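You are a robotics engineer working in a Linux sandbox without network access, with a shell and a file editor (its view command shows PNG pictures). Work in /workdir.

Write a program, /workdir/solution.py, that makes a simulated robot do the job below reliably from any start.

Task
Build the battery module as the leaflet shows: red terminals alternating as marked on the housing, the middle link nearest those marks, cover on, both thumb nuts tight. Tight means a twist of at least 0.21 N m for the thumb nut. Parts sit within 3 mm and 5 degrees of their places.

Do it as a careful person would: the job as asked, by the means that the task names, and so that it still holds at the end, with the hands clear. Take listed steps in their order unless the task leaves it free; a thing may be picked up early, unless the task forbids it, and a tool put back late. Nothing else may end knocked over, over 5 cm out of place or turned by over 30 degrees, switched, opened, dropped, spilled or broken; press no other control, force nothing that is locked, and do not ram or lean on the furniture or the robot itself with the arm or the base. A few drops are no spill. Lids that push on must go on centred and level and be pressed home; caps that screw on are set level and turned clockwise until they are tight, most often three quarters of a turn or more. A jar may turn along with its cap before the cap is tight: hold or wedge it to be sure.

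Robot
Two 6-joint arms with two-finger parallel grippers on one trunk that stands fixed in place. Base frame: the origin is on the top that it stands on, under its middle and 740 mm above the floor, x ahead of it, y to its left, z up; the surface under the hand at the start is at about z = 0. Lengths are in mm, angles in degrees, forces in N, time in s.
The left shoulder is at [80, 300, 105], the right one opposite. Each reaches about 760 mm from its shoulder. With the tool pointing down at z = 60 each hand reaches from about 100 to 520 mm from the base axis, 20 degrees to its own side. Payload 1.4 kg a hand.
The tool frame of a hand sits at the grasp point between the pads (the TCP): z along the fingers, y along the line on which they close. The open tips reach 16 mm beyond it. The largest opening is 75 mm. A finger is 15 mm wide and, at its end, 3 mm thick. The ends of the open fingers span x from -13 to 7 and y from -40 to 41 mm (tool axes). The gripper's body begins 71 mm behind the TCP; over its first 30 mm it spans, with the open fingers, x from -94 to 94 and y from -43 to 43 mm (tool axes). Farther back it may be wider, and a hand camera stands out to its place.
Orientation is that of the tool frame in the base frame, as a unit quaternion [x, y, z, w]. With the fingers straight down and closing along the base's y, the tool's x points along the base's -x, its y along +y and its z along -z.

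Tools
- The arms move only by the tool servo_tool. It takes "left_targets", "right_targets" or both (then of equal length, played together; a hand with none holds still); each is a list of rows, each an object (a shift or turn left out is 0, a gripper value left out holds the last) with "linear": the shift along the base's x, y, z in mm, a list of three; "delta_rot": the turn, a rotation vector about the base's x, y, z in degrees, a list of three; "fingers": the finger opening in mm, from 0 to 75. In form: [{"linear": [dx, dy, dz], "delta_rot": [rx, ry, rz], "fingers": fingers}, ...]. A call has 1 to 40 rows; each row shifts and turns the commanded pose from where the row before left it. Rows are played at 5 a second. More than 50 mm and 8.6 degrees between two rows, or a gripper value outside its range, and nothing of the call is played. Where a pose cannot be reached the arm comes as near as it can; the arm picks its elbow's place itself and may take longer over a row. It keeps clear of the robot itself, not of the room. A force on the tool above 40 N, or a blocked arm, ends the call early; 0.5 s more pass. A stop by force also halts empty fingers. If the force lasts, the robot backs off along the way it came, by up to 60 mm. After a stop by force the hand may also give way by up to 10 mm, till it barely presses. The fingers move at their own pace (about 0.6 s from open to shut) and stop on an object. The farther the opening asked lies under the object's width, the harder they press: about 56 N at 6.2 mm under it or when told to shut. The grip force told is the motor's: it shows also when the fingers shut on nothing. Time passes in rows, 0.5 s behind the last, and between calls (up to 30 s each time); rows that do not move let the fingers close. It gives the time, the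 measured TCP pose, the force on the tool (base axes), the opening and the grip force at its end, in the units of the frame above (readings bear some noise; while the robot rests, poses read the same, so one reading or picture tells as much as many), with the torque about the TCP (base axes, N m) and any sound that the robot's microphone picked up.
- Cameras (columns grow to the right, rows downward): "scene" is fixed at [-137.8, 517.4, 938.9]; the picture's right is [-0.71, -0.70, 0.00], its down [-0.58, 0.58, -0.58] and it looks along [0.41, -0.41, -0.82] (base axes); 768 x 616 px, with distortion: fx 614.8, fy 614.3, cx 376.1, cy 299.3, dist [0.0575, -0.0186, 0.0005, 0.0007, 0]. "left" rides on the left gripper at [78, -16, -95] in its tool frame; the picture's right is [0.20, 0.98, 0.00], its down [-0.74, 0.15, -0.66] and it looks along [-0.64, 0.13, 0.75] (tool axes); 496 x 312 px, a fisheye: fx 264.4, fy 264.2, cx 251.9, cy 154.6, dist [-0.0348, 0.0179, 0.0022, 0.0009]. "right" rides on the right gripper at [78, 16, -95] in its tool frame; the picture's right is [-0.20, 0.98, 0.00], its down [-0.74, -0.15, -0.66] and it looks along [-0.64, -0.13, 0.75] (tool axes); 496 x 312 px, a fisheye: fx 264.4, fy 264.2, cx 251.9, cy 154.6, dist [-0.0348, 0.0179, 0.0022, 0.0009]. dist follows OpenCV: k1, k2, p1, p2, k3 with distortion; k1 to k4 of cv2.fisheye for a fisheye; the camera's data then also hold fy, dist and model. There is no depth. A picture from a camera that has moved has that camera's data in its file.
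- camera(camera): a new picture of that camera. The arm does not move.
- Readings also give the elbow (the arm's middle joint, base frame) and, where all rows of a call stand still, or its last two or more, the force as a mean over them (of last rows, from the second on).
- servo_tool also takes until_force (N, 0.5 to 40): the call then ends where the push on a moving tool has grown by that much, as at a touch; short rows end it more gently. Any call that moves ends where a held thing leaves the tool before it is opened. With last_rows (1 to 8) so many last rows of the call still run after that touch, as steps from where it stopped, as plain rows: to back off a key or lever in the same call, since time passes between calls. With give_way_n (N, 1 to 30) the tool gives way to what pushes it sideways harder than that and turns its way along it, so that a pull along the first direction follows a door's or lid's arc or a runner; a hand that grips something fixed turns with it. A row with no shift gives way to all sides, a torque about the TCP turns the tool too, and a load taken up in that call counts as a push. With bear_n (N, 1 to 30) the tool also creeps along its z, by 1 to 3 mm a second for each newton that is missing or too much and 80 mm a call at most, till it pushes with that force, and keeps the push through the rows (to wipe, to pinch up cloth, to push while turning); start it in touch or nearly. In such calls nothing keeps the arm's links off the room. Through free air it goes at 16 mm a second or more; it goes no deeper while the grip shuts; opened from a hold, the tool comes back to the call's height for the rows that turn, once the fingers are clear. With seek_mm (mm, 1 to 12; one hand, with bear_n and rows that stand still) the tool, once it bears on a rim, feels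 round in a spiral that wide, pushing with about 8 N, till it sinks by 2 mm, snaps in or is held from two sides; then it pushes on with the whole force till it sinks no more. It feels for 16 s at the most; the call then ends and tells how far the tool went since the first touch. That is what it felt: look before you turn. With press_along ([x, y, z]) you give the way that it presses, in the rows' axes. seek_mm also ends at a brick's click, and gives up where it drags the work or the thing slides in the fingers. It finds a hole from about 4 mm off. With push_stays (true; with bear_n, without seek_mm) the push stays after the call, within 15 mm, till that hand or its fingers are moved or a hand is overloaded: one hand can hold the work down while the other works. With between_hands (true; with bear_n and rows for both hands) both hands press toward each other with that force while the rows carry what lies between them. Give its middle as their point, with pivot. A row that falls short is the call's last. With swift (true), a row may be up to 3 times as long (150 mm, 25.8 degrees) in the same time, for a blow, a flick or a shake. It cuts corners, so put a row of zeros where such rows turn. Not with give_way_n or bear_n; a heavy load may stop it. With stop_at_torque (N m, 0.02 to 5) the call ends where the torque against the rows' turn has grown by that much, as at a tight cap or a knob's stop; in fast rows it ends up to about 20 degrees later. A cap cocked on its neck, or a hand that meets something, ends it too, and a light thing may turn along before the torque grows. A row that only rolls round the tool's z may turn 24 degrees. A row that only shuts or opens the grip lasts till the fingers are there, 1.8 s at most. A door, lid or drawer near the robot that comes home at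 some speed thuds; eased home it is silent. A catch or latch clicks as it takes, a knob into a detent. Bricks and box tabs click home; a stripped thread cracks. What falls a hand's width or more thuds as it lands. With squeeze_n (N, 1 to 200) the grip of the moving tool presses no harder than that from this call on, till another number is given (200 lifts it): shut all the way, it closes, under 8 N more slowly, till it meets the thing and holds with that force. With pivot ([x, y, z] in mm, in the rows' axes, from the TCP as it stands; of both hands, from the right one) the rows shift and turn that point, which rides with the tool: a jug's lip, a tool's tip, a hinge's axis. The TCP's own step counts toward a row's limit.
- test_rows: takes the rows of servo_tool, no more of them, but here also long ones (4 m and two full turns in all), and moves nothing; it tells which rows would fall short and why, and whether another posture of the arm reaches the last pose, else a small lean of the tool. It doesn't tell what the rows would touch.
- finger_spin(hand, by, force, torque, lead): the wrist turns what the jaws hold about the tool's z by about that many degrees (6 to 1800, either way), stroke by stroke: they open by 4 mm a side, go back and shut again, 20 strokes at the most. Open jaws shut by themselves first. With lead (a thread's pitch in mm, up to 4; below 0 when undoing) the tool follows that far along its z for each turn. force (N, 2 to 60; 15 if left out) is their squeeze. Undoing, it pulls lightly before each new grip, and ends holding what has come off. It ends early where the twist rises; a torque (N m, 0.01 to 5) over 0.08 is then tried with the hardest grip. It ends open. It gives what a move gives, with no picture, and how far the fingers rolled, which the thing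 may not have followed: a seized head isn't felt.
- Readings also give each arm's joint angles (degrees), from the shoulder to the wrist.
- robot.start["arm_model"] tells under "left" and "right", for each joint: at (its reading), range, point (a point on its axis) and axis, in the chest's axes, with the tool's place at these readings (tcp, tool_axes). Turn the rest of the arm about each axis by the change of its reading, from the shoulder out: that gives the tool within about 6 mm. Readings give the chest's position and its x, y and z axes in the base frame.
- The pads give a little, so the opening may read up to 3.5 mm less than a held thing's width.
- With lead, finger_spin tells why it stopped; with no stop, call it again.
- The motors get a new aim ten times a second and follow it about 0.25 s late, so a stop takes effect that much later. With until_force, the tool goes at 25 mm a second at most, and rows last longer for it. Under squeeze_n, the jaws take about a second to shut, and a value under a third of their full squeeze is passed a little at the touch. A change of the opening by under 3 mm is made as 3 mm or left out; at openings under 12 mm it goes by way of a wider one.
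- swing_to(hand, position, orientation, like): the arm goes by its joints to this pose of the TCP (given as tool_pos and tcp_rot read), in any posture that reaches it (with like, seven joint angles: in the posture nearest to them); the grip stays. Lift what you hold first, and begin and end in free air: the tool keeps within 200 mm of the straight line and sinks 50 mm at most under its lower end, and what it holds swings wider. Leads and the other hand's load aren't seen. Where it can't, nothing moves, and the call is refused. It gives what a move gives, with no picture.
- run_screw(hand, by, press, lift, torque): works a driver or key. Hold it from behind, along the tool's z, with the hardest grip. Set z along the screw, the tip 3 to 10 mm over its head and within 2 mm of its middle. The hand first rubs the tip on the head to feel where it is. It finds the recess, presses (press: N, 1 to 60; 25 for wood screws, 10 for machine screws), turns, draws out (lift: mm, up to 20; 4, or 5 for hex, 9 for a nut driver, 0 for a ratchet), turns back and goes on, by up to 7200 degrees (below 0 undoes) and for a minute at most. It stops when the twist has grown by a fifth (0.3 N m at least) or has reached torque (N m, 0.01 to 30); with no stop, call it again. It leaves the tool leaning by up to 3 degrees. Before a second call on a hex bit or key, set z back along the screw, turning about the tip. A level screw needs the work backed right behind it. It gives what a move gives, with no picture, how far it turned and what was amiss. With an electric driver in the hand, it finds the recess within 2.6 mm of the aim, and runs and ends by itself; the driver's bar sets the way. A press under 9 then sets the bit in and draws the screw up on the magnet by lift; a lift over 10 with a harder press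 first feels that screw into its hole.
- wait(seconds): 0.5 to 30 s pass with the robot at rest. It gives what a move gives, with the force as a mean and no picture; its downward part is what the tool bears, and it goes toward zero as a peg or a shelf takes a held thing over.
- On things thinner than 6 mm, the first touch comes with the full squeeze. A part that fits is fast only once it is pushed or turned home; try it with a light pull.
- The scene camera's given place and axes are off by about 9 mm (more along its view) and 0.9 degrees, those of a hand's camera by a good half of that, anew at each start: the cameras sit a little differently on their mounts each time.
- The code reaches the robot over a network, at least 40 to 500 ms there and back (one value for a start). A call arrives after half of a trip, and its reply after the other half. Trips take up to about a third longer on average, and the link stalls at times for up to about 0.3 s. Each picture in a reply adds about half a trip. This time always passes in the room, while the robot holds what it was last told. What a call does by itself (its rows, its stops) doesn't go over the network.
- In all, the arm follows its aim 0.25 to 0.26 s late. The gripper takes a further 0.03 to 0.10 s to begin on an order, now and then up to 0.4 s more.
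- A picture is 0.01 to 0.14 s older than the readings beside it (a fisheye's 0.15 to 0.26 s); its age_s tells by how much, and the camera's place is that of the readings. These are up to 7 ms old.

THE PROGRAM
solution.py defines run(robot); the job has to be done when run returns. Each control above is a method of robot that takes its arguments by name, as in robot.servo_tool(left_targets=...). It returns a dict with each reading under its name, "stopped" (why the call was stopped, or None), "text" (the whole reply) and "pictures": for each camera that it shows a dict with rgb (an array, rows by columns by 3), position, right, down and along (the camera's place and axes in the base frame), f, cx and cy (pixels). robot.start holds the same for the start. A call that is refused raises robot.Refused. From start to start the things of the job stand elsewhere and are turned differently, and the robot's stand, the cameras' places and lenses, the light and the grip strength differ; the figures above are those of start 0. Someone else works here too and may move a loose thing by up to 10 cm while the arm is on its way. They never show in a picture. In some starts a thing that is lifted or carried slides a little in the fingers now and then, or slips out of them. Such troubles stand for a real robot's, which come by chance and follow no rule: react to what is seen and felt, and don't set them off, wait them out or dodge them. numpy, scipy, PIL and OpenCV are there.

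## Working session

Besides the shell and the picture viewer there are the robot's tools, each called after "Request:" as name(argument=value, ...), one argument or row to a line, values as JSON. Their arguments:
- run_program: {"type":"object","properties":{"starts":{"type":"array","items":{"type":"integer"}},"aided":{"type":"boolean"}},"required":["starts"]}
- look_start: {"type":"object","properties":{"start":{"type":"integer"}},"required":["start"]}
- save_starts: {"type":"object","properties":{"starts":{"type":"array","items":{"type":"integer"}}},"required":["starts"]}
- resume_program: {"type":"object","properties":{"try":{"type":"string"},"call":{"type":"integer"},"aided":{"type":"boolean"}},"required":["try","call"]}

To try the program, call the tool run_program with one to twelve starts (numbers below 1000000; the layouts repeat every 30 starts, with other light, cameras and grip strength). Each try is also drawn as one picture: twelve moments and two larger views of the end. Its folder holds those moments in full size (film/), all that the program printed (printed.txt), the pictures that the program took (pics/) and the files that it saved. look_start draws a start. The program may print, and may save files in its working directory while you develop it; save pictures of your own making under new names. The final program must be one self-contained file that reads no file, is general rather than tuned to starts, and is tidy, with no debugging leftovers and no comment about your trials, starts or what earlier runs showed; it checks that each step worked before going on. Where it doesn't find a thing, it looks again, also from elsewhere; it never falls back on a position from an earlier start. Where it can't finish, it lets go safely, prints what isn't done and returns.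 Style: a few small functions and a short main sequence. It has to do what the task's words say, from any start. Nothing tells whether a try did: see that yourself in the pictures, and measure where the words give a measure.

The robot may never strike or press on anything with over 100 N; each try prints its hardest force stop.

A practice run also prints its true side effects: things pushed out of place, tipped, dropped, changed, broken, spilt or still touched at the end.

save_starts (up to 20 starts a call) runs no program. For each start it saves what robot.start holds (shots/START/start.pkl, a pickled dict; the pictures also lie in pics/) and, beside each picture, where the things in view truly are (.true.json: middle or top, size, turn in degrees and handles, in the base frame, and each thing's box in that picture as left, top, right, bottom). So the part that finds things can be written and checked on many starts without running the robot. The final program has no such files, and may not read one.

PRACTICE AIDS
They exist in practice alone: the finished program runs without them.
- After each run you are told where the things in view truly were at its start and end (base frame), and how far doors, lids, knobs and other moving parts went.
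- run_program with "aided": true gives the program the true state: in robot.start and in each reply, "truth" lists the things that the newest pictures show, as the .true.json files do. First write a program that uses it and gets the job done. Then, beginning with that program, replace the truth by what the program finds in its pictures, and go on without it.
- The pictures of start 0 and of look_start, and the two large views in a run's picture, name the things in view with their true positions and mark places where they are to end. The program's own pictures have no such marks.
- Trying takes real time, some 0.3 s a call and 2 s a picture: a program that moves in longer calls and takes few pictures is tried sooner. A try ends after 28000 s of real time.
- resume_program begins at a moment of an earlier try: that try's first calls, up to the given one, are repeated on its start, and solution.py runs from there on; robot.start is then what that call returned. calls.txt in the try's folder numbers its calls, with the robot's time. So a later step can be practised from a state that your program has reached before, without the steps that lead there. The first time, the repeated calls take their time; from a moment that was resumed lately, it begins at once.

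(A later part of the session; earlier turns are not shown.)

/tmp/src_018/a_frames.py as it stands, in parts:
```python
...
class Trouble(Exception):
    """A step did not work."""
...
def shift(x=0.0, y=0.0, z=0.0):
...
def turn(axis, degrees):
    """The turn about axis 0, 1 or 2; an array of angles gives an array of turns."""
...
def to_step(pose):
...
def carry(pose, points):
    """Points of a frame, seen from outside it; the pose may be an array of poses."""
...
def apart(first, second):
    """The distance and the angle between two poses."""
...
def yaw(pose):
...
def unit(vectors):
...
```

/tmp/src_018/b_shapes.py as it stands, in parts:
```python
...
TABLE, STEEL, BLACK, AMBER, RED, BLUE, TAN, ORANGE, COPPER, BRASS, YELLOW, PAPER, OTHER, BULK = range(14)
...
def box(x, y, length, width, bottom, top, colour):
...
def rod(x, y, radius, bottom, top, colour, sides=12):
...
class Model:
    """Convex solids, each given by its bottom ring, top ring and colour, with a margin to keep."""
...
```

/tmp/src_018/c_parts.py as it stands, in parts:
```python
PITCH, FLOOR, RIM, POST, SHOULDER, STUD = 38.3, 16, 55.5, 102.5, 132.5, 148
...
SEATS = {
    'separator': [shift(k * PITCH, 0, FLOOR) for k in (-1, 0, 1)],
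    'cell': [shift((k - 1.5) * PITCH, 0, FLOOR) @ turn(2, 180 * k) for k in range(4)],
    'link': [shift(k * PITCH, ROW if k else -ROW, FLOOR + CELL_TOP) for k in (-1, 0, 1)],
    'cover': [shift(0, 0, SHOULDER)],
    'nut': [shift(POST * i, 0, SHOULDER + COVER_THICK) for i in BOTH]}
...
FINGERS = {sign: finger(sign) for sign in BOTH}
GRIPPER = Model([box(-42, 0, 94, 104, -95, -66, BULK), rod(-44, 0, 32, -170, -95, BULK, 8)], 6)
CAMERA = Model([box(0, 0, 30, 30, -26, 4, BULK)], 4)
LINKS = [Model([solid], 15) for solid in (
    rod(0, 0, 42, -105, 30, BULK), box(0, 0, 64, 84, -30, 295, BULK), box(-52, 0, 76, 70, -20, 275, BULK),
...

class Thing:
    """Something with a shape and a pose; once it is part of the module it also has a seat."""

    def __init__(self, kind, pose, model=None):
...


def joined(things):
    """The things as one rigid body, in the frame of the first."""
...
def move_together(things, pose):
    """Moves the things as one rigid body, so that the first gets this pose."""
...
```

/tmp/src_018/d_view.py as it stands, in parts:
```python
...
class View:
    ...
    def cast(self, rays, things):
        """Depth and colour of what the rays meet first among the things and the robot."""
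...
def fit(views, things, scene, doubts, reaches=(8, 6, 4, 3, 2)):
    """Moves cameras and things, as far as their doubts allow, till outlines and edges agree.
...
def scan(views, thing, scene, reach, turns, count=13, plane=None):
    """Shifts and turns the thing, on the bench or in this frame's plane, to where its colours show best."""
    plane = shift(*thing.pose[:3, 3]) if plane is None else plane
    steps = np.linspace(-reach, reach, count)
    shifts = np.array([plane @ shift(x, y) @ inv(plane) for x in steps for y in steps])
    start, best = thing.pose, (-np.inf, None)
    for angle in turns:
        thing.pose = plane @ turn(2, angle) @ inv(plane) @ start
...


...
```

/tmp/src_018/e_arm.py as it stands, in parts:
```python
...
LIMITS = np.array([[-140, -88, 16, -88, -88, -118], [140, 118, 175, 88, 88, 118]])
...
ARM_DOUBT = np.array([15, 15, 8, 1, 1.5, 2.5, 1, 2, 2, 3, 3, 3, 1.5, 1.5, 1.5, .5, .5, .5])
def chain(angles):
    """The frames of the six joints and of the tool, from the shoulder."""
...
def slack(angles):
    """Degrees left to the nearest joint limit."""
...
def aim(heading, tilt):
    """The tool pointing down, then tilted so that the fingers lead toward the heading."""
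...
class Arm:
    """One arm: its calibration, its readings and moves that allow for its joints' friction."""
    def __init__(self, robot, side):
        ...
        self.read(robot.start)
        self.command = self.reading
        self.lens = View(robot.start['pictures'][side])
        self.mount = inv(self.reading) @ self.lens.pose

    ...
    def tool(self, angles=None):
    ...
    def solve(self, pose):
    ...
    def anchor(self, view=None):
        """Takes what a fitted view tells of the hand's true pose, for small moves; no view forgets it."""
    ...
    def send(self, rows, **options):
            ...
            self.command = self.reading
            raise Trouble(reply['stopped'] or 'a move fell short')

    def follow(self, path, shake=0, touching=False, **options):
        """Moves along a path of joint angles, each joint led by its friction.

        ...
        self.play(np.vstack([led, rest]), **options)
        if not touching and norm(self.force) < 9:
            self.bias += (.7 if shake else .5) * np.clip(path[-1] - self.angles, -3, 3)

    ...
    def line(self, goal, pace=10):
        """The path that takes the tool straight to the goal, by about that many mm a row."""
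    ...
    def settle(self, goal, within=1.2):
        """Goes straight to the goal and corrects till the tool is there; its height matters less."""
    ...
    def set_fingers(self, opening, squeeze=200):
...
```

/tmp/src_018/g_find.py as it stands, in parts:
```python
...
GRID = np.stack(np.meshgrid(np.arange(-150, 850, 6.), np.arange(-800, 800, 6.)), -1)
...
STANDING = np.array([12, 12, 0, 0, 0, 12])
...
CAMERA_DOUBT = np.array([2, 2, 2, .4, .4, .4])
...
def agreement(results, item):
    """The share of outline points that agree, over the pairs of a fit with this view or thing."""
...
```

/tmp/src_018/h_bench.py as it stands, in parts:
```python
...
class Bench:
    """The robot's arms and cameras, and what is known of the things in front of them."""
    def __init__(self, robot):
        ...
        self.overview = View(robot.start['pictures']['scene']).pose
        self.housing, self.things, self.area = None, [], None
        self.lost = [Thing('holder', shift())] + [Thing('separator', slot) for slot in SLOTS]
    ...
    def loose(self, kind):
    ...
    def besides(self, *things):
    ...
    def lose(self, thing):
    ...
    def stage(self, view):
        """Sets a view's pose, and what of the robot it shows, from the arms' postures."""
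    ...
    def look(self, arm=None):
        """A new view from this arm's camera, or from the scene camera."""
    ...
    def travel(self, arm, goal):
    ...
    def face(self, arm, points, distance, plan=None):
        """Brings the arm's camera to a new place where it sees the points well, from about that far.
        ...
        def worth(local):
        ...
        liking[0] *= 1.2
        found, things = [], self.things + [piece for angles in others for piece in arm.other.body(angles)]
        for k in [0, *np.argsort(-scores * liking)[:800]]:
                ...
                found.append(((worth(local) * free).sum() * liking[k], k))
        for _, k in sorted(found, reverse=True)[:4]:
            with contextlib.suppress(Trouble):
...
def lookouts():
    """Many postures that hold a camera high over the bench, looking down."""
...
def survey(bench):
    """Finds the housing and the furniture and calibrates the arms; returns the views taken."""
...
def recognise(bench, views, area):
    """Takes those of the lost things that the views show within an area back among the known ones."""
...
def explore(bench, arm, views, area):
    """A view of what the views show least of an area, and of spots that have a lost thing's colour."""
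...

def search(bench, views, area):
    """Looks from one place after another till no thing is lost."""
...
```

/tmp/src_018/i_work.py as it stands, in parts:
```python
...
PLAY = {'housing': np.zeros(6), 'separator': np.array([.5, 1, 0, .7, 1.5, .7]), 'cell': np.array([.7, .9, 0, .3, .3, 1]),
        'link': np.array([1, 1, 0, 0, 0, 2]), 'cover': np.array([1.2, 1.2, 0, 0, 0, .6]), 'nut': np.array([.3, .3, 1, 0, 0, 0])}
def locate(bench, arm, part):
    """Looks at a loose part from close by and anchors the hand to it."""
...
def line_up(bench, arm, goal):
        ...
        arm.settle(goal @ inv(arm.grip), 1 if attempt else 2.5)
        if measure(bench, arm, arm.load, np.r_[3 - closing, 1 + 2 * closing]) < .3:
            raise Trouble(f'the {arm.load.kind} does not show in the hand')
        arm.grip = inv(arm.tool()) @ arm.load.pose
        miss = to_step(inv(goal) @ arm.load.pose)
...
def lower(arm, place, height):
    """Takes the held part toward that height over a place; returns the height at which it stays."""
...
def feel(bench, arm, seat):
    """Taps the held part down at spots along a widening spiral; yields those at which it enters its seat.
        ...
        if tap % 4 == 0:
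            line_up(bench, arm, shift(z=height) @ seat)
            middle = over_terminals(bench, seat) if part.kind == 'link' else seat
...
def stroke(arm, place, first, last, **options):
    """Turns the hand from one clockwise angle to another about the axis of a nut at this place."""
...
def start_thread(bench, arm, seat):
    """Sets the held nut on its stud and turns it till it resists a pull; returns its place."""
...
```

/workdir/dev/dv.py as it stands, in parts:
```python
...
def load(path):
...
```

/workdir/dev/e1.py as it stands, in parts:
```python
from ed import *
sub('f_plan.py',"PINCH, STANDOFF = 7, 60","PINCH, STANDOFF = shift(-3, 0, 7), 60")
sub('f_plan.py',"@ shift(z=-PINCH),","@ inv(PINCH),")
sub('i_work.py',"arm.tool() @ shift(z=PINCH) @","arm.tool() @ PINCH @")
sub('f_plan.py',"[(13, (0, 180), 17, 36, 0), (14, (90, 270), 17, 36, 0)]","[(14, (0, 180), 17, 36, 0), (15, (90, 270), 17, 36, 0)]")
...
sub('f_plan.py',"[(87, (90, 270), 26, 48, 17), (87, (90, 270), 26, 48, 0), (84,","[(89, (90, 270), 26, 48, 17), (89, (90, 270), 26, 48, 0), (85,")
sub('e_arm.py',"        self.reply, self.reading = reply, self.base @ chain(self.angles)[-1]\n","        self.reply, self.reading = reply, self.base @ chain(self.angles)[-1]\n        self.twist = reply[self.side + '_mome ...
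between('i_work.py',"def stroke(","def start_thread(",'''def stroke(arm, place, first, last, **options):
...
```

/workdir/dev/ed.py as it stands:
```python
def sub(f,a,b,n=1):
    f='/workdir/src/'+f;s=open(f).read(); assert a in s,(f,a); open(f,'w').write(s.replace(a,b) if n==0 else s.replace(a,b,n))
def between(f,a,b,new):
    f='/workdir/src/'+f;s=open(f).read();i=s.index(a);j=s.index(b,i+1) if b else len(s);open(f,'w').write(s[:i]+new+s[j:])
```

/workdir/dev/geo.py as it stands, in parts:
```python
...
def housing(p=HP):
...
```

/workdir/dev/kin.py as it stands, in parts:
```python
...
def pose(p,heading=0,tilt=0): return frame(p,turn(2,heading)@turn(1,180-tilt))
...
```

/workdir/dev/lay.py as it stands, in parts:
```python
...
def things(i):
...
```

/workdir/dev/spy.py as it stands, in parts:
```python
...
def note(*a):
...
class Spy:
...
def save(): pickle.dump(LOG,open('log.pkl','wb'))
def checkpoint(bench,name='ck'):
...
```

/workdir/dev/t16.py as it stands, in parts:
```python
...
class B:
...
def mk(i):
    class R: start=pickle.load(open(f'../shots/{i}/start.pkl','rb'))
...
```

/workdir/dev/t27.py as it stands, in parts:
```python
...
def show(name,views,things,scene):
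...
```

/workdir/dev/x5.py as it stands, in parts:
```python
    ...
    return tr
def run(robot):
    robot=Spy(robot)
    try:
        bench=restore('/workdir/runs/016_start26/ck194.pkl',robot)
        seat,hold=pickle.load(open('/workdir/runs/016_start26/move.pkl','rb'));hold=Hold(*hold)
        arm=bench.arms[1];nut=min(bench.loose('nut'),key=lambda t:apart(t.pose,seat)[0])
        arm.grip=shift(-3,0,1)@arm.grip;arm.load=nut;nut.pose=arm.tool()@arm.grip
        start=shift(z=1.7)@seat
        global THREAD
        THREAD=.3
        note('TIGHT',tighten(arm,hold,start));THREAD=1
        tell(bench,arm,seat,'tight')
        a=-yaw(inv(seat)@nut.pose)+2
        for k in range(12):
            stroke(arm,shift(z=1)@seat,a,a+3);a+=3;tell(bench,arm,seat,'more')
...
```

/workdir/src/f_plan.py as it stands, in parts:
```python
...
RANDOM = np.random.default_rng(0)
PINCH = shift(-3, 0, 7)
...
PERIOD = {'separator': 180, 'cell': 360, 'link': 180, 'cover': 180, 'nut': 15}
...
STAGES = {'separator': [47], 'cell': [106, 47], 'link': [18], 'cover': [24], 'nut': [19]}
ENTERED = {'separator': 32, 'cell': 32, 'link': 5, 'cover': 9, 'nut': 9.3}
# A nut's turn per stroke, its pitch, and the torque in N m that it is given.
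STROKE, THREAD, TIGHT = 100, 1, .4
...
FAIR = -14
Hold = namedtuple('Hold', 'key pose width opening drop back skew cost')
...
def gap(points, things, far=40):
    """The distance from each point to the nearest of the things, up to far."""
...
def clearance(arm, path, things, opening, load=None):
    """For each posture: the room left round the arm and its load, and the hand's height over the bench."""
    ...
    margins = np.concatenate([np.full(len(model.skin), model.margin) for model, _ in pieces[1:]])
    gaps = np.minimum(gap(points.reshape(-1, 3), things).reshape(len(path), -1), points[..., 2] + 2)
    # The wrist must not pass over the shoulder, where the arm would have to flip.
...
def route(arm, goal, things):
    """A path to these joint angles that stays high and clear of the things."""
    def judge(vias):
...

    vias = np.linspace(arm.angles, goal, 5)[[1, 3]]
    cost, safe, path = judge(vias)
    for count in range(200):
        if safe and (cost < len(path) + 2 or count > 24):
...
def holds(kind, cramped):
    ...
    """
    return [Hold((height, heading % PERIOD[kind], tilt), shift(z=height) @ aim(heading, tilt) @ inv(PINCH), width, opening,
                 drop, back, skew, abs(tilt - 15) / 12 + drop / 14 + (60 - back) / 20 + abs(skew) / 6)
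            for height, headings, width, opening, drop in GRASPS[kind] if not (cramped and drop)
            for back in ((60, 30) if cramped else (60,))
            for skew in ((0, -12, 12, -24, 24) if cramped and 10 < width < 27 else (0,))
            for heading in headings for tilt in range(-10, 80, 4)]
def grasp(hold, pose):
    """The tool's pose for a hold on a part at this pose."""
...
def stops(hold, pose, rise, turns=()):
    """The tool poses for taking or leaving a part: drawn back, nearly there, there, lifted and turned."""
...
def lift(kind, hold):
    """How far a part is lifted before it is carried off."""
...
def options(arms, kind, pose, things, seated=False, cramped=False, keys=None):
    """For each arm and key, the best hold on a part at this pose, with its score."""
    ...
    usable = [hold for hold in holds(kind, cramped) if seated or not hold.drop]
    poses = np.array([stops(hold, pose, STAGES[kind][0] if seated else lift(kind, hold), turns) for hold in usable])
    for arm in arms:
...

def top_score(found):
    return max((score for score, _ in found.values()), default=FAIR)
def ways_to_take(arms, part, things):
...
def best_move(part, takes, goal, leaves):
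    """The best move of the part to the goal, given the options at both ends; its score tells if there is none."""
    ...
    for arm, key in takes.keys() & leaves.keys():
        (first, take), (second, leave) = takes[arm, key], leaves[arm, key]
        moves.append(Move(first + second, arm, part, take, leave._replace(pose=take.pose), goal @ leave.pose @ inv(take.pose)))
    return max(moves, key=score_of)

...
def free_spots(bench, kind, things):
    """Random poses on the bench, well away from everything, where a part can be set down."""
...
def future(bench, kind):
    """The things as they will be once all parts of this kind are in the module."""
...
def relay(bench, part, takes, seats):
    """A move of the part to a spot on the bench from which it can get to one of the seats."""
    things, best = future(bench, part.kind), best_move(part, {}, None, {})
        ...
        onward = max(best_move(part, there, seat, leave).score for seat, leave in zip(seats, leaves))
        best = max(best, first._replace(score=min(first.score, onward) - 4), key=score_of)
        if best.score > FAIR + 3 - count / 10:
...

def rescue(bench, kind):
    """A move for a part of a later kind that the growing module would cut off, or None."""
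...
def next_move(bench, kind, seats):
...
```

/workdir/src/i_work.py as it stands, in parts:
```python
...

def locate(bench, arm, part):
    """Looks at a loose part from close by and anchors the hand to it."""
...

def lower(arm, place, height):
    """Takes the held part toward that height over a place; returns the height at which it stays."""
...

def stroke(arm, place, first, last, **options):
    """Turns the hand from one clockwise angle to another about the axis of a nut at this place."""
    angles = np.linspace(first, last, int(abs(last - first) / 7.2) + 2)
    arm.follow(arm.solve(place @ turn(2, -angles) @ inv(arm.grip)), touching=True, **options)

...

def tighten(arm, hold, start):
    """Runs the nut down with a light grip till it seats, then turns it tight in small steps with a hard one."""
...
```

View /workdir/dev/a.png

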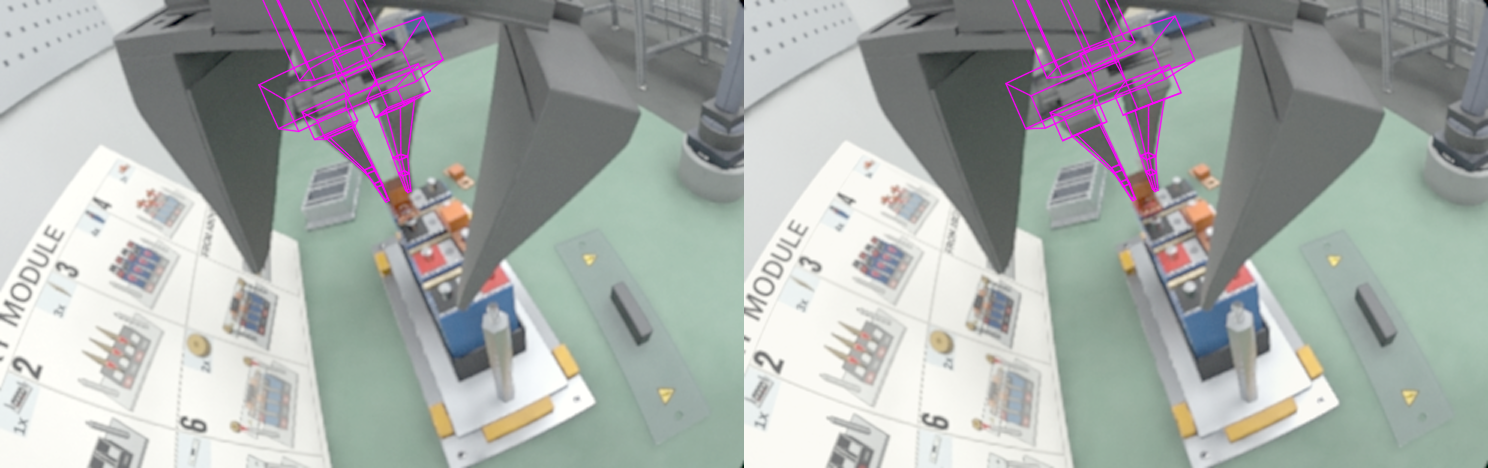

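```bash
cd /workdir/dev; python3 - <<'E'
from ed import *
sub('c_parts.py',"box(-42, 0, 94, 104, -95, -66, BULK)","box(-42, 0, 94, 90, -95, -66, BULK)")
# scan with a reach for each direction
sub('d_view.py',"""    steps = np.linspace(-reach, reach, count)
    shifts = np.array([plane @ shift(x, y) @ inv(plane) for x in steps for y in steps])
""","""    steps = (np.unique(np.linspace(-end, end, count)) for end in np.broadcast_to(reach, 2))
    shifts = np.array([plane @ shift(x, y) @ inv(plane) for x, y in itertools.product(*steps)])
""")
# arm: find the commanded pose again after a stop
sub('e_arm.py',"""        self.command = self.reading
        self.lens""","""        self.command, self.stopped = self.reading, False
        self.lens""")
sub('e_arm.py',"""            self.command = self.reading
            raise Trouble""","""            self.command, self.stopped = self.reading, True
            raise Trouble""")
sub('e_arm.py',"""        if not touching and norm(self.force) < 9:
            self.bias +=""","""        if shake and not touching and self.stopped:
            # A stop has reset the commanded pose; where the arm now rests tells what it became.
            self.command, self.stopped = self.base @ chain(self.angles + self.bias)[-1], False
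        elif not touching and not self.stopped and norm(self.force) < 9:
            self.bias +=""")
between('h_bench.py',"        found, things = [], self.things","        for _, k in sorted(found",'''        things = self.things + [piece for angles in others for piece in arm.other.body(angles)]
        rooms, found = {}, []
        for k in [0, *np.argsort(-scores * liking)[:800]]:
            if sum(room > 22 for room in rooms.values()) < 24:
                rooms[k] = clearance(arm, postures[k][None], things, arm.opening)[0][0]
        enough = np.clip(max(rooms.values()) - 4, -12, 22)
        for k in [k for k in rooms if rooms[k] > enough][:24]:
            view.postures = {arm: (postures[k], arm.opening), arm.other: (others[-1], 30)}
            local = carry(inv(self.stage(view).pose), points)
            free = view.cast(unit(local), self.things)[0] > norm(local, axis=1) - 25
            found.append(((worth(local) * free).sum() * liking[k], k))
''')
between('h_bench.py',"def search(",None,'''def search(bench, views=()):
    """Looks from one place after another till no thing is lost; without views, first where it last was."""
    area = bench.area
    if bench.lost and not views:
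        area = area & np.any([norm(GRID - thing.pose[:2, 3], axis=2) < 150 for thing in bench.lost], axis=0)
    for attempt in range(12):
        if views:
            recognise(bench, views, area)
        if not bench.lost:
            return
        area = area if attempt < 4 and area.any() else bench.area
        for arm in bench.arms:
            if attempt > 1 or norm(GRID[area].mean(0) - arm.base[:2, 3]) < 620:
                with contextlib.suppress(Trouble):
                    views = [*views[-18:], explore(bench, arm, views, area)]
    raise Trouble('not in sight: ' + ', '.join(thing.kind for thing in bench.lost))


''')
between('i_work.py',"def locate(","def lower(",'''def locate(bench, arm, part, reach):
    """Looks at a loose part from close by and anchors the hand to it."""
    checkpoint(bench, 'loc')
    view, group = bench.look(arm), bench.group(part)
    body, others = joined(group), bench.besides(*group)
    scan([view], body, others, reach, np.linspace(-.7, .7, 5) * reach, reach + 1)
    results = fit([view], [body], others + [body], {view: CAMERA_DOUBT, body: STANDING})
    note('locate', part.kind, agreement(results, body), results[view, body][1], inv(group[0].pose) @ body.pose, inv(arm.tool() @ arm.mount) @ view.pose)
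    show('loc', [view], [body], others + [body])
    if agreement(results, body) < .3:
        bench.lose(part)
        raise Trouble(f'the {part.kind} is no longer where it was')
    move_together(group, body.pose)
    arm.anchor(view)


def pick(bench, arm, part, hold):
    """Takes a loose part and lifts it clear."""
    arm.set_fingers(hold.opening)
    bench.travel(arm, arm.solve(grasp(hold, part.pose) @ shift(z=-hold.back)))
    for reach, back, within in (16, 24, 3), (8, 7, 1.5):
        locate(bench, arm, part, reach)
        arm.settle(grasp(hold, part.pose) @ shift(z=-back), within)
    arm.follow(arm.line(grasp(hold, part.pose), 4), shake=8, touching=True)
    arm.set_fingers(0)
    note('gripped', arm.opening, arm.reply[arm.side + '_grasp_force'], inv(grasp(hold, part.pose)) @ arm.tool())
    if not max(hold.width - 3.8, 1.5) < arm.opening < hold.width + 3:
        raise Trouble(f'the {part.kind} is not between the fingers')
    arm.load, arm.grip = part, inv(hold.pose)
    arm.follow(arm.line(shift(z=lift(part.kind, hold)) @ arm.tool(), 8))
    arm.anchor()


def measure(bench, arm, part, doubt):
    """Fits a part, held or just let go, and the module to the views from both hands; returns its agreement."""
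    checkpoint(bench, 'mea')
    views = [bench.look(arm), bench.look(arm.other)]
    module, others = bench.module(), bench.besides(part)
    for thing in module:
        thing.pose = thing.seat
    doubts = {part: doubt, **{thing: PLAY[thing.kind] for thing in module}, **dict.fromkeys(views, CAMERA_DOUBT)}
    fit(views, module, others + [part], doubts, (10, 8, 5, 3))
    for view in views:
        view.arm.anchor(view)
    start = arm.tool() @ arm.grip if arm.load else part.pose
    for reach in 8, 20:
        if arm.load:
            part.pose = start
            scan(views, part, others, reach, np.linspace(-reach, reach, 9), 17, arm.tool() @ PINCH @ turn(0, 90))
        else:
            part.pose = shift(z=reach - 4) @ start
            scan(views, part, others, (0, reach), [0], 2 * reach + 1, start @ turn(0, 90))
        mid = part.pose
        results = fit(views, module + [part], others + [part], doubts, (6, 4, 3, 2, 2))
        note('measure', part.kind, agreement(results, part), [tuple(np.round(results[v, t]).astype(int).tolist()) for v in views for t in (part, module[0])], inv(start) @ mid, inv(start) @ part.pose, *[inv(v.arm.tool() @ v.arm.mount) @ v.pose for v in views])
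        if agreement(results, part) > .4:
            break
    show('mea', views, module + [part], others + [part])
    for view in views:
        view.arm.anchor(view)
    return agreement(results, part)


def line_up(bench, arm, goal):
    """Brings the held part near the goal and corrects till the cameras show it there."""
    closing = abs(inv(arm.grip)[:3, 1])
    for attempt in range(4):
        arm.settle(goal @ inv(arm.grip), 1 if attempt else 2.5)
        if arm.opening < 1.5 or measure(bench, arm, arm.load, np.r_[3 - closing, 1 + 2 * closing]) < .3:
            raise Trouble(f'the {arm.load.kind} does not show in the hand')
        arm.grip = inv(arm.tool()) @ arm.load.pose
        miss = to_step(inv(goal) @ arm.load.pose)
        note('miss', miss)
        if norm(miss[:2]) < 3 and norm(miss[3:]) < 2:
            return


''')
between('i_work.py',"def tighten(",None,'''def run_down(arm, place):
    """One stroke with a light grip; returns the twist that it took, or None if the nut resists."""
    arm.set_fingers(0, 20)
    try:
        stroke(arm, place, 0, STROKE, stop_at_torque=.13)
    except Trouble as e:
        note('stop', e)
        return None
    return arm.twist


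def turn_home(arm, place, friction):
    """One stroke with a hard grip, in small steps; returns the torque if the nut has become tight."""
    arm.set_fingers(0)
    torques = [0]
    for angle in range(0, STROKE - 2, 3):
        stroke(arm, place, angle, angle + 3)
        torques.append(arm.twist - friction)
        note('step', angle, inv(place) @ arm.load.pose, arm.twist, arm.opening)
        if torques[-1] > TIGHT and torques[-2] > TIGHT / 2:
            return torques[-1]
    return None


def tighten(arm, hold, start):
    """Runs the nut down, stroke by stroke, and turns it tight."""
    twists = [.1]
    for count in range(1, 40):
        place = shift(z=-min(count * STROKE / 360 * THREAD, 6)) @ start
        arm.set_fingers(hold.width + 14)
        stroke(arm, place, -yaw(inv(place) @ arm.load.pose), 0, shake=6, touching=False)
        if apart(place, arm.load.pose)[0] > 3:
            arm.settle(place @ inv(arm.grip), 2)
        note('back', inv(place) @ arm.load.pose)
        if twists[-1] is not None:
            twists.append(run_down(arm, place))
            note('stroke', count, inv(place) @ arm.load.pose, arm.twist, arm.opening)
        else:
            twists.pop()
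            if torque := turn_home(arm, place, np.median(twists)):
                print(f'Nut tightened with {torque:.2f} N m')
                return
    raise Trouble('the nut does not get tight')


def let_go(arm, hold):
    """Opens the hand a little and draws it back."""
    arm.set_fingers(hold.width + 10)
    arm.load = None
    arm.follow(arm.line(arm.tool() @ shift(z=-hold.back), 8))


def insert(bench, arm, hold, seat):
    """Puts the held part into its seat in the module and looks whether it is there."""
    part = arm.load
    bench.travel(arm, arm.solve(shift(z=STAGES[part.kind][0] + 8) @ seat @ inv(arm.grip)))
    watch(bench, arm, part, hold, seat)
    for above in STAGES[part.kind][:-1]:
        line_up(bench, arm, shift(z=above) @ seat)
    if part.kind == 'nut':
        tighten(arm, hold, start_thread(bench, arm, seat))
    else:
        lower(arm, next(feel(bench, arm, seat)), hold.drop or -3)
    let_go(arm, hold)
    part.pose = seat
    quality = measure(bench, arm, part, np.array([2, 2, 3, 2, 2, 2]))
    note('placed', quality, inv(seat) @ part.pose)
    if quality < .25:
        bench.lose(part)
    if quality < .25 or (apart(seat, part.pose) > (4, 5)).any():
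        raise Trouble(f'the {part.kind} does not sit in its place')
    part.seat = seat


def set_down(bench, arm, hold, spot):
    """Stands the held part on the bench."""
    part = arm.load
    bench.travel(arm, arm.solve(shift(z=35) @ spot @ inv(arm.grip)))
    watch(bench, arm, part, hold, spot)
    line_up(bench, arm, shift(z=22) @ spot)
    lower(arm, spot, -3)
    let_go(arm, hold)
    part.pose = spot


def watch(bench, arm, part, hold, goal, take=None):
    """Sends the other arm to where it sees the part arrive at the goal and is out of the way.

    With the hold to take it, the part is still to be fetched.
    """
    above = STAGES[part.kind][-1]
    plan = list(arm.solve(stops(hold, goal, above)[[0, 2, 3]]))
    if take:
        first = arm.solve(stops(take, part.pose, 0)[[0, 2]])
        plan = [*first, (first[0] + plan[0]) / 2, *plan]
    own = carry(shift(z=above) @ goal, part.model.skin)
    around = np.vstack([carry(thing.pose, thing.model.skin) for thing in bench.module()])
    around = around[np.argsort(norm(around - own.mean(0), axis=1))[:len(around) // 2]] if goal[2, 3] > 5 else own
    points = np.vstack([each[RANDOM.choice(len(each), 80)] for each in (own, around)])
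    bench.face(arm.other, points, 130 + part.model.radius, plan)


def back_off(bench, arm, rise):
    """Frees a hand after a step that went wrong: it lifts what it still holds, or opens and draws back."""
    arm.send([{}])
    if arm.load and arm.opening < 1.5:
        bench.lose(arm.load)
        arm.load = None
    if not arm.load:
        arm.set_fingers(min(arm.opening + 12, 75))
    if clearance(arm, arm.angles[None], bench.besides(arm.load), arm.opening, arm.load)[0][0] < 15:
        path = arm.line(shift(z=rise) @ arm.tool() if arm.load else arm.tool() @ shift(z=-50), 8)
        path = path[np.minimum.accumulate(slack(path)) > 0]
        arm.follow(np.vstack([arm.angles, arm.angles, path]))
    arm.follow([arm.angles] * 2, shake=8)


def carry_out(bench, move):
    """Makes a move. While the part is still in the hand after a mishap, it is offered again or put down."""
    arm, part, hold, goal = move.arm, move.part, move.leave, move.goal
    for attempt in range(4):
        try:
            if not attempt:
                watch(bench, arm, part, hold, goal, move.take)
                pick(bench, arm, part, move.take)
            if attempt > 1 and part.kind != 'separator':
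                _, _, _, _, hold, goal = put_aside(bench, move)
            return (insert if goal[2, 3] > 5 else set_down)(bench, arm, hold, goal)
        except Trouble as trouble:
            print(f'Mishap: {trouble}')
            note('MISHAP', trouble)
            checkpoint(bench, 'mis')
            back_off(bench, arm, goal[2, 3] + STAGES[part.kind][0] - min(part.pose[2, 3], goal[2, 3] + STAGES[part.kind][0] - 20))
            if not arm.load:
                return
    raise Trouble(f'the {part.kind} stays in the hand')


def open_seats(bench, kind):
    seats = [bench.housing.pose @ seat for seat in SEATS[kind]]
    return [seat for seat in seats if all(apart(seat, thing.seat)[0] > 1 for thing in bench.module())]


def assemble(bench, kind):
    """Brings all parts of a kind into their seats."""
    for _ in range(3 * len(SEATS[kind]) + 6):
        for arm in bench.arms:
            arm.anchor()
        search(bench)
        move = rescue(bench, kind) or next_move(bench, kind, open_seats(bench, kind))
        note('MOVE', move.part.kind, move.arm.side, move.take.key, move.take.back, move.take.skew, move.leave.drop, move.score, move.part.pose, move.goal)
        carry_out(bench, move)
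        checkpoint(bench)
        if not open_seats(bench, kind):
            return
    raise Trouble(f'not every {kind} gets into its place')


def park(bench):
    """Takes both hands away from the module."""
    for arm in bench.arms:
        with contextlib.suppress(Trouble):
            bench.travel(arm, arm.solve(shift(*arm.base[:2, 3]) @ turn(2, 25 * arm.sign) @ shift(215, 0, 220) @ aim(0, 25)))


''')
sub('i_work.py','''def stroke(arm, place, first, last, **options):''','''def stroke(arm, place, first, last, touching=True, **options):''')
sub('i_work.py',"inv(arm.grip)), touching=True, **options)","inv(arm.grip)), touching=touching, **options)")
sub('f_plan.py','''def rescue(bench, kind):''','''def put_aside(bench, move):
    """A move that stands the part, held as in this move, on some free spot of the bench."""
    part, key = move.part, (move.arm, move.take.key)
    for spot in free_spots(bench, part.kind, future(bench, part.kind) + bench.besides(part)):
        there = options(bench.arms, part.kind, spot, bench.besides(part), keys={key})
        aside = best_move(part, {key: (0, move.take)}, spot, there)
        if aside.score > move.score:
            return aside
    raise Trouble(f'there is no room to put the {part.kind} down')


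def rescue(bench, kind):''')
E
grep -n "STANDOFF" ../src/*.py
```

```text
(no output)
```

```bash
cd /workdir/dev; python3 - <<'E'
from ed import *
sub('e_arm.py',"""            raise Trouble(reply['stopped'] or 'a move fell short')
""","""            raise Trouble(reply['stopped'] or 'a move fell short')
        if self.load and self.opening < 1.5:
            raise Trouble(f'the {self.load.kind} has slipped out')
""")
sub('h_bench.py',"""        arm.anchor()
        arm.follow(route(""","""        arm.anchor()
        if slack(goal) < 0:
            raise Trouble('a place is out of reach')
        arm.follow(route(""")
sub('h_bench.py',"self.housing, self.things, self.area = None, [], None","self.housing, self.things, self.area, self.faults = None, [], None, []")
sub('i_work.py','''    """Brings the held part near the goal and corrects till the cameras show it there."""''','''    """Brings the held part near the goal and corrects till the cameras show it there; False if they miss it."""''')
sub('i_work.py','''        if arm.opening < 1.5 or measure(bench, arm, arm.load, np.r_[3 - closing, 1 + 2 * closing]) < .3:
            raise Trouble(f'the {arm.load.kind} does not show in the hand')
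''','''        if measure(bench, arm, arm.load, np.r_[3 - closing, 1 + 2 * closing]) < .3:
            return False
''')
sub('i_work.py','''        if norm(miss[:2]) < 3 and norm(miss[3:]) < 2:
            return
''','''        if norm(miss[:2]) < 3 and norm(miss[3:]) < 2:
            break
    return True


def hover(bench, arm, goal):
    if not line_up(bench, arm, goal):
        raise Trouble(f'the {arm.load.kind} does not show in the hand')
''')
sub('i_work.py',"            line_up(bench, arm, shift(z=height) @ seat)","            hover(bench, arm, shift(z=height) @ seat)")
sub('i_work.py',"        line_up(bench, arm, shift(z=above) @ seat)","        hover(bench, arm, shift(z=above) @ seat)")
between('i_work.py',"def tighten(","def let_go(",'''def tighten(arm, hold, start):
    """Runs the nut down, stroke by stroke, and turns it tight; returns whether it got tight."""
    twists = [.1]
    for count in range(1, 45):
        place = shift(z=-min(count * STROKE / 360 * THREAD, 6)) @ start
        with contextlib.suppress(Trouble):
            arm.set_fingers(hold.width + 14)
            stroke(arm, place, -yaw(inv(place) @ arm.load.pose), 0, shake=6, touching=False)
            if apart(place, arm.load.pose)[0] > 3:
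                arm.settle(place @ inv(arm.grip), 2)
            note('back', inv(place) @ arm.load.pose)
            if twists[-1] is not None:
                twists.append(run_down(arm, place))
                note('stroke', count, inv(place) @ arm.load.pose, arm.twist, arm.opening)
            else:
                twists.pop()
                if torque := turn_home(arm, place, np.median(twists)):
                    print(f'Nut tightened with {torque:.2f} N m')
                    return True
    return False


''')
between('i_work.py',"def insert(","def set_down(",'''def is_seated(bench, arm, part, hold, seat):
    """Looks whether a part that was just let go sits in its seat; if the views are poor, also from elsewhere."""
    for attempt in range(3):
        if attempt:
            bench.face(arm.other if attempt == 1 else arm, carry(seat, part.model.skin), 130 + part.model.radius)
        part.pose = seat
        quality = measure(bench, arm, part, np.array([2, 2, 3, 2, 2, 2]))
        note('placed', quality, inv(seat) @ part.pose)
        if quality > .3 and (apart(seat, part.pose) < (3, 4)).all():
            return True
    if quality < .3 and part.kind != 'nut':
        bench.lose(part)
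    return False


def insert(bench, arm, hold, seat):
    """Puts the held part into its seat in the module."""
    part, tight = arm.load, True
    bench.travel(arm, arm.solve(shift(z=STAGES[part.kind][0] + 8) @ seat @ inv(arm.grip)))
    watch(bench, arm, part, hold, seat)
    for above in STAGES[part.kind][:-1]:
        hover(bench, arm, shift(z=above) @ seat)
    if part.kind == 'nut':
        tight = tighten(arm, hold, start_thread(bench, arm, seat))
        part.seat = seat
    else:
        lower(arm, next(feel(bench, arm, seat)), hold.drop or -3)
    let_go(arm, hold)
    if is_seated(bench, arm, part, hold, seat) and tight:
        part.seat = seat
    elif part.kind == 'nut':
        bench.faults.append('a nut is not tight on the cover')
    else:
        raise Trouble(f'the {part.kind} does not sit in its place')


''')
between('i_work.py',"def back_off(","def open_seats(",'''def back_off(bench, arm, hold):
    """Frees a hand after a step that went wrong: it lifts what it still holds, or opens and draws back."""
    with contextlib.suppress(Trouble):
        arm.send([{}])
    if arm.load and not max(hold.width - 6, 1.5) < arm.opening < hold.width + 5:
        bench.lose(arm.load)
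        arm.load = None
    with contextlib.suppress(Trouble):
        if not arm.load:
            arm.set_fingers(min(arm.opening + 12, 75))
        for _ in range(6):
            if clearance(arm, arm.angles[None], bench.besides(arm.load), arm.opening, arm.load)[0][0] < 12:
                arm.follow(arm.line(shift(z=20) @ arm.tool() if arm.load else arm.tool() @ shift(z=-20), 8), touching=True)
        arm.follow([arm.angles] * 2, shake=8)


def carry_out(bench, move):
    """Makes a move. While the part is still in the hand after a mishap, it is offered again or put down."""
    arm, part = move.arm, move.part
    for attempt in range(6):
        try:
            if attempt == 0:
                watch(bench, arm, part, move.leave, move.goal, move.take)
                pick(bench, arm, part, move.take)
            if attempt > (3 if part.kind == 'separator' else 1):
                move = put_aside(bench, move)
            return (insert if move.goal[2, 3] > 5 else set_down)(bench, arm, move.leave, move.goal)
        except Trouble as trouble:
            print(f'Mishap: {trouble}')
            note('MISHAP', trouble)
            checkpoint(bench, 'mis')
            back_off(bench, arm, move.take)
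            if not arm.load:
                return
    raise Trouble(f'the {part.kind} stays in the hand')


''')
sub('i_work.py',"    module, others = bench.module(), bench.besides(part)\n","    others = bench.besides(part)\n    module = [thing for thing in bench.module() if thing is not part]\n")
sub('f_plan.py',"if aside.score > move.score:","if aside.arm:")
sub('i_work.py',"is_seated(bench, arm, part, hold, seat)","is_seated(bench, arm, part, seat)",0)
open('/workdir/src/j_main.py','w').write('''def run(robot):
    bench = Bench(robot)
    try:
        search(bench, survey(bench))
        for kind in SEATS:
            assemble(bench, kind)
    except (Trouble, robot.Refused) as trouble:
        bench.faults.append(str(trouble))
    park(bench)
    seated = [thing.kind for thing in bench.module()]
    missing = [f'{len(seats) - seated.count(kind)} x {kind} not fitted' for kind, seats in SEATS.items()
               if seated.count(kind) < len(seats)]
    print('Not done: ' + '; '.join(bench.faults + missing) if bench.faults or missing else 'The module is built.')
''')
E
cat > x4.py <<'E'
_run=run
def run(robot):
    try: _run(Spy(robot))
    finally:
        save();print('real',time.time()-T0)
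E
cat > kin2.py <<'E'
# kinematic stand-in: the whole logic without pictures
import dv
from t16 import *
G=dv.__dict__
def nop(*a,**k): pass
for n in('note','show','checkpoint'): G[n]=nop
ROWS=[0]
def play(s,path,**o):
    s.angles=np.array(path[-1]);ROWS[0]+=len(path);s.force=np.zeros(3)
    if s.load: s.load.pose=s.tool()@s.grip
def send(s,rows,**o):
    f=rows[0].get('fingers')
    if f is not None: s.opening=f or CUR[0].take.width
Arm.play=play;Arm.send=send;CUR=[None]
G['locate']=nop;G['measure']=lambda *a:1
G['tighten']=lambda *a:True;G['start_thread']=lambda b,a,s:lower(a,s,0)
co=carry_out
def carry(b,m):
    CUR[0]=m;OUT.append(('' if m.goal[2,3]>5 else '>')+m.part.kind[:2]+m.arm.side[0].upper());co(b,m)
G['carry_out']=carry
G['print']=lambda *a:OUT.append('['+' '.join(map(str,a))+']')
for i in map(int,sys.argv[1:]):
    t=mk(i%30);OUT=[];ROWS[0]=0;t0=time.time();G['RANDOM']=R=np.random.default_rng(i)
    class Rb: start=pickle.load(open(f'../shots/{i%30}/start.pkl','rb'))
    b=Bench(Rb);b.things=t.things;b.housing=t.housing;b.lost=[]
    for a in b.arms:
        a.angles=a.solve(shift(*a.base[:2,3])@shift(195,0,200)@aim(0,15))
        if i>=30: a.errors=R.normal(size=18)*ARM_DOUBT*.5
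    for k,s in SEATS.items():
        while len(b.loose(k))<len(s): b.things.append(Thing(k,next(free_spots(b,k,b.things))))
    try:
        for kind in SEATS: assemble(b,kind)
        park(b)
    except Trouble as e: OUT.append('FAIL '+str(e))
    sys.stdout.write('%d %s rows %d %.0fs\n'%(i,' '.join(OUT),ROWS[0],time.time()-t0));sys.stdout.flush()
E
export OMP_NUM_THREADS=1 OPENBLAS_NUM_THREADS=1; (python3 kin2.py 2 8 > o1.txt 2>&1 &) ; python3 kin2.py 22 29 > o2.txt 2>&1; sleep 15; cat o1.txt o2.txt
```

```text
2 seR seR seR ceL ceR ceR ceL liR liR liL [Mishap: the right arm finds no place to look from] liL [Mishap: the right arm finds no place to look from] liL [Mishap: the right arm finds no place to look from] liL [Mishap: the right arm finds no place to look from] liL [Mishap: the right arm finds no place to look from] liL [Mishap: the right arm finds no place to look from] liL [Mishap: the right arm finds no place to look from] liL [Mishap: the right arm finds no place to look from] liL [Mishap: the right arm finds no place to look from] liL [Mishap: the right arm finds no place to look from] liL [Mishap: the right arm finds no place to look from] liL [Mishap: the right arm finds no place to look from] liL [Mishap: the right arm finds no place to look from] FAIL not every link gets into its place rows 1875 140s
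8 seR seR [Mishap: a place is out of reach] [Mishap: a place is out of reach] [Mishap: a place is out of reach] [Mishap: a place is out of reach] [Mishap: the left arm finds no place to look from] [Mishap: the left arm finds no place to look from] FAIL the separator stays in the hand rows 396 87s
22 seR [Mishap: the left arm finds no place to look from] seR seR seR ceR ceL ceL [Mishap: the left arm finds no free way] ceL >ceL [Mishap: the left arm finds no free way] >ceL [Mishap: the left arm finds no free way] >ceL [Mishap: the left arm finds no free way] >ceL [Mishap: the left arm finds no free way] >ceL [Mishap: the left arm finds no free way] >ceL [Mishap: the left arm finds no free way] >ceL [Mishap: the left arm finds no free way] >ceL [Mishap: the left arm finds no free way] >ceL [Mishap: the left arm finds no free way] >ceL [Mishap: the left arm finds no free way] >ceL [Mishap: the left arm finds no free way] >ceL [Mishap: the left arm finds no free way] >ceL [Mishap: the left arm finds no free way] >ceL [Mishap: the left arm finds no free way] FAIL not every cell gets into its place rows 1451 216s
29 seL seL seL ceL ceL >ceL ceR FAIL no cell can be brought to its place rows 1379 49s
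```

```bash
cd /workdir/dev; python3 - <<'E'
from ed import *
sub('f_plan.py',"""    gaps = np.minimum(gap(""","""    # Near its own shoulder the arm's place is well known.
    margins = margins * np.clip(norm(points - arm.base[:3, 3], axis=2) / 150 - .2, 0, 1)
    gaps = np.minimum(gap(""")
sub('f_plan.py',"""    vias = np.linspace(arm.angles, goal, 5)[[1, 3]]
    cost, safe, path = judge(vias)
""","""    ends, middles = np.array([arm.angles, goal]), np.linspace(arm.angles, goal, 5)[[1, 3]]
    raised = [arm.solve(step) for step in (shift(z=80) @ arm.tool(ends), arm.tool(ends) @ shift(z=-70))]
    raised = [np.clip(np.where(np.isnan(each), middles, each), LIMITS[0] + 2, LIMITS[1] - 2) for each in raised]
    guesses = [np.array([first[0], second[1]]) for first, second in itertools.product([middles, *raised], repeat=2)]
    (cost, safe, path), vias = min(((judge(vias), vias) for vias in guesses), key=lambda pair: pair[0][0])
""")
sub('f_plan.py',"""    return [Hold((height, heading % PERIOD[kind], tilt), shift(z=height) @ aim(heading, tilt) @ inv(PINCH), width, opening,
                 drop, back, skew, abs(tilt - 15) / 12 + drop / 14 + (60 - back) / 20 + abs(skew) / 6)
""","""    return [Hold((height, heading % PERIOD[kind], tilt), shift(z=height) @ aim(heading, tilt) @ inv(PINCH), width,
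                 opening + abs(skew) * width / 32, drop, back, skew,
                 abs(tilt - 15) / 12 + drop / 14 + (60 - back) / 20 + abs(skew) / 6)
""")
sub('f_plan.py',"((0, -12, 12, -24, 24) if cramped and 10 < width < 27 else (0,))","(range(-36, 37, 12) if cramped and 10 < width < 27 else (0,))")
sub('f_plan.py',"opening + abs(skew) * width / 32,","min(opening + abs(skew) * width / 32, 75),")
sub('f_plan.py',"STAGES[kind][0] if seated else lift(kind, hold)","STAGES[kind][0] + SPARE if seated else lift(kind, hold)")
sub('f_plan.py',"# A nut's turn","SPARE = 8\n# A nut's turn")
sub('i_work.py',"STAGES[part.kind][0] + 8","STAGES[part.kind][0] + SPARE")
sub('f_plan.py',"""        (first, take), (second, leave) = takes[arm, key], leaves[arm, key]
        moves.append(""","""        (first, take), (second, leave) = takes[arm, key], leaves[arm, key]
        if abs(take.skew) < 20 or not in_module(goal):
            moves.append(""")
sub('f_plan.py',"def top_score(","""def in_module(pose):
    return pose[2, 3] > FLOOR - 1


def top_score(""")
sub('i_work.py',"if goal[2, 3] > 5 else own","if in_module(goal) else own")
sub('i_work.py',"move.goal[2, 3] > 5","in_module(move.goal)")
sub('h_bench.py',"[0, *np.argsort(-scores * liking)[:800]]","[0, *np.argsort(-scores * liking)[:600], *range(1, 400)]")
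sub('h_bench.py',"np.clip(max(rooms.values()) - 4, -12, 22)","np.clip(max(rooms.values()) - 4, 0, 22)")
E
export OMP_NUM_THREADS=1 OPENBLAS_NUM_THREADS=1; sed -i "s/G\['print'\]=.*/G['print']=lambda *a:(OUT.append('['+' '.join(map(str,a))[8:]+']'),sum(o[0]=='[' for o in OUT)>3 and (_ for _ in ()).throw(KeyboardInterrupt))/; s/    except Trouble as e: OUT/    except (Trouble,KeyboardInterrupt) as e: OUT/" kin2.py; (python3 kin2.py 2 8 > o1.txt 2>&1 &) ; python3 kin2.py 22 29 > o2.txt 2>&1; sleep 15; cat o1.txt o2.txt
```

```text
2 seR seR seR ceL ceR ceL ceR liR liR liL [the right arm finds no place to look from] liL [the right arm finds no place to look from] liL [the right arm finds no place to look from] liL [the right arm finds no place to look from] FAIL  rows 1721 97s
22 seR seR seR ceL ceL ceL >ceL ceR liR liR liL coR nuR nuL rows 2663 88s
29 seL seL seL ceL ceL >ceL ceR FAIL no cell can be brought to its place rows 1373 54s
```

```bash
cd /workdir/dev; cat o1.txt; export OMP_NUM_THREADS=1; cat > t32.py <<'E'
from t16 import *
b=mk(2);t=min(b.things,key=lambda t:norm(t.pose[:2,3]-(155,-299)))
th=future(b,'link')
f=ways_to_take(b.arms,t,th)
L,R=b.arms
for (a,k),(s,h) in sorted(f.items(),key=lambda x:-x[1][0])[:6]:
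    p=a.solve(stops(h,t.pose,0));bodies=[x for q in p for x in a.body(q)]
    r=clearance(R,lookouts()[:400],bodies,75)[0]
    print(a.side,k,h.back,h.skew,round(s,1),'best room of other',r.max(),lookouts()[r.argmax()])
b=mk(29);t=min(b.things,key=lambda t:norm(t.pose[:2,3]-(602,304)))
for th in(b.things,future(b,'cell')):
    f=ways_to_take(b.arms,t,th)
    print([(a.side,k,h.back,h.skew,round(s,1)) for (a,k),(s,h) in sorted(f.items(),key=lambda x:-x[1][0])[:6]])
    m=relay(b,t,f,[b.housing.pose@s for s in SEATS['cell']][:1]);print(m.score)
    m=relay(b,t,f,[b.housing.pose@s for s in SEATS['cell']][1:2]);print(m.score)
    m=relay(b,t,f,[b.housing.pose@s for s in SEATS['cell']][2:3]);print(m.score)
    m=relay(b,t,f,[b.housing.pose@s for s in SEATS['cell']][3:4]);print(m.score)
for s in SEATS['cell']:
    s=b.housing.pose@s
    f=options(b.arms,'cell',s,[e for e in future(b,'cell') if apart(e.pose,s)[0]>1],seated=True)
    print([(a.side[0],k,h.drop,round(s,1)) for (a,k),(s,h) in sorted(f.items(),key=lambda x:-x[1][0])[:6]])
E
python3 t32.py
```

```text
2 seR seR seR ceL ceR ceL ceR liR liR liL [the right arm finds no place to look from] liL [the right arm finds no place to look from] liL [the right arm finds no place to look from] liL [the right arm finds no place to look from] FAIL  rows 1721 97s
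left (14, 0, 42) 60 -12 -6.4 best room of other -4.415957219981089 [-101.41   38.29   41.28   56.44   -1.21  -82.04]
left (14, 0, 34) 60 0 -6.5 best room of other -6.297304402828118 [-103.56   30.41   55.2    45.59   19.73  -95.42]
left (14, 0, 38) 60 0 -6.5 best room of other -5.633816689568258 [-97.44  26.53  68.67  78.61 -42.02  84.81]
left (14, 0, 46) 60 0 -7.1 best room of other -5.074438993919582 [-74.92  49.79  33.03  43.16 -22.33  83.34]
left (15, 90, 46) 60 36 -13.0 best room of other 11.30605554621478 [-103.92   22.14   66.49   58.3    43.47  -71.14]
[('left', (89, 270, 30), 60, -12, np.float64(-4.0)), ('left', (89, 270, 34), 60, -12, np.float64(-4.3)), ('left', (89, 270, 38), 60, -12, np.float64(-4.5)), ('left', (89, 270, 42), 60, -12, np.float64(-4.8)), ('left', (89, 270, 46), 60, -12, np.float64(-5.1)), ('left', (89, 270, 50), 60, -12, np.float64(-5.5))]
-inf
-14.459892589115036
-13.149547198052232
-11.799654067413147
[('left', (89, 270, 30), 60, -12, np.float64(-4.0)), ('left', (89, 270, 34), 60, -12, np.float64(-4.3)), ('left', (89, 270, 38), 60, -12, np.float64(-4.5)), ('left', (89, 270, 42), 60, -12, np.float64(-4.8)), ('left', (89, 270, 46), 60, -12, np.float64(-5.1)), ('left', (89, 270, 50), 60, -12, np.float64(-5.5))]
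-inf
-12.755121750961862
-12.577162591625394
-11.398896804517838
[('l', (89, 90, 30), 17, np.float64(-6.2)), ('l', (89, 90, 34), 17, np.float64(-6.3)), ('l', (89, 90, 38), 17, np.float64(-6.6)), ('l', (89, 90, 42), 17, np.float64(-6.9)), ('l', (89, 90, 46), 17, np.float64(-7.3)), ('l', (89, 90, 50), 17, np.float64(-7.6))]
[('l', (89, 270, 30), 17, np.float64(-5.9)), ('l', (89, 270, 34), 17, np.float64(-6.1)), ('l', (89, 270, 26), 17, np.float64(-6.2)), ('l', (89, 270, 38), 17, np.float64(-6.5)), ('l', (89, 270, 42), 17, np.float64(-6.9)), ('l', (89, 270, 46), 17, np.float64(-7.3))]
[('r', (85, 180, 46), 0, np.float64(-4.6)), ('l', (89, 90, 26), 17, np.float64(-5.7)), ('l', (89, 90, 30), 17, np.float64(-5.8)), ('l', (89, 90, 34), 17, np.float64(-6.1)), ('l', (89, 90, 38), 17, np.float64(-6.5)), ('l', (89, 90, 42), 17, np.float64(-6.9))]
[('r', (85, 0, 46), 0, np.float64(-4.6)), ('l', (89, 270, 26), 17, np.float64(-5.5)), ('r', (85, 0, 58), 0, np.float64(-5.5)), ('l', (89, 270, 30), 17, np.float64(-5.7)), ('r', (85, 0, 70), 0, np.float64(-6.0)), ('l', (89, 270, 34), 17, np.float64(-6.0))]
```

```bash
cd /workdir/dev; pkill -f kin2.py; python3 - <<'E'
from ed import *
between('c_parts.py',"LINKS = [","\n\nclass Thing",'''LINKS = [Model([rod(0, 0, 54, -105, 40, BULK)], 3)] + [Model([solid], 15) for solid in (
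    box(0, 0, 64, 84, -30, 295, BULK), box(-52, 0, 76, 70, -20, 275, BULK),
    box(0, 0, 64, 70, -25, 50, BULK), box(-32, 0, 126, 60, -30, 30, BULK))]
''')
sub('f_plan.py',"first._replace(score=min(first.score, onward) - 4)","first._replace(score=min(first.score, max(onward, FAIR - 4)) - 4)")
sub('f_plan.py','''    """A move of the part to a spot on the bench from which it can get to one of the seats."""''','''    """A move of the part to a spot on the bench, if possible to one from which it can get to one of the seats."""''')
E
export OMP_NUM_THREADS=1 OPENBLAS_NUM_THREADS=1; (timeout 400 python3 kin2.py 8 > o1.txt 2>&1 &) ; timeout 400 python3 kin2.py 2 29 > o2.txt 2>&1; sleep 5; cat o1.txt o2.txt
```

```text
8 seL seL seR ceL ceR ceL >ceL ceL liL liL liL coL nuL nuL rows 2555 95s
2 seR seR seR ceL ceR ceL ceR liR liR FAIL no link can be brought to its place rows 1688 71s
29 seL seL seL ceL ceL >ceL >ceL ceL >ceL ceL liL liL >liR liL coL nuL nuL rows 3096 97s
```

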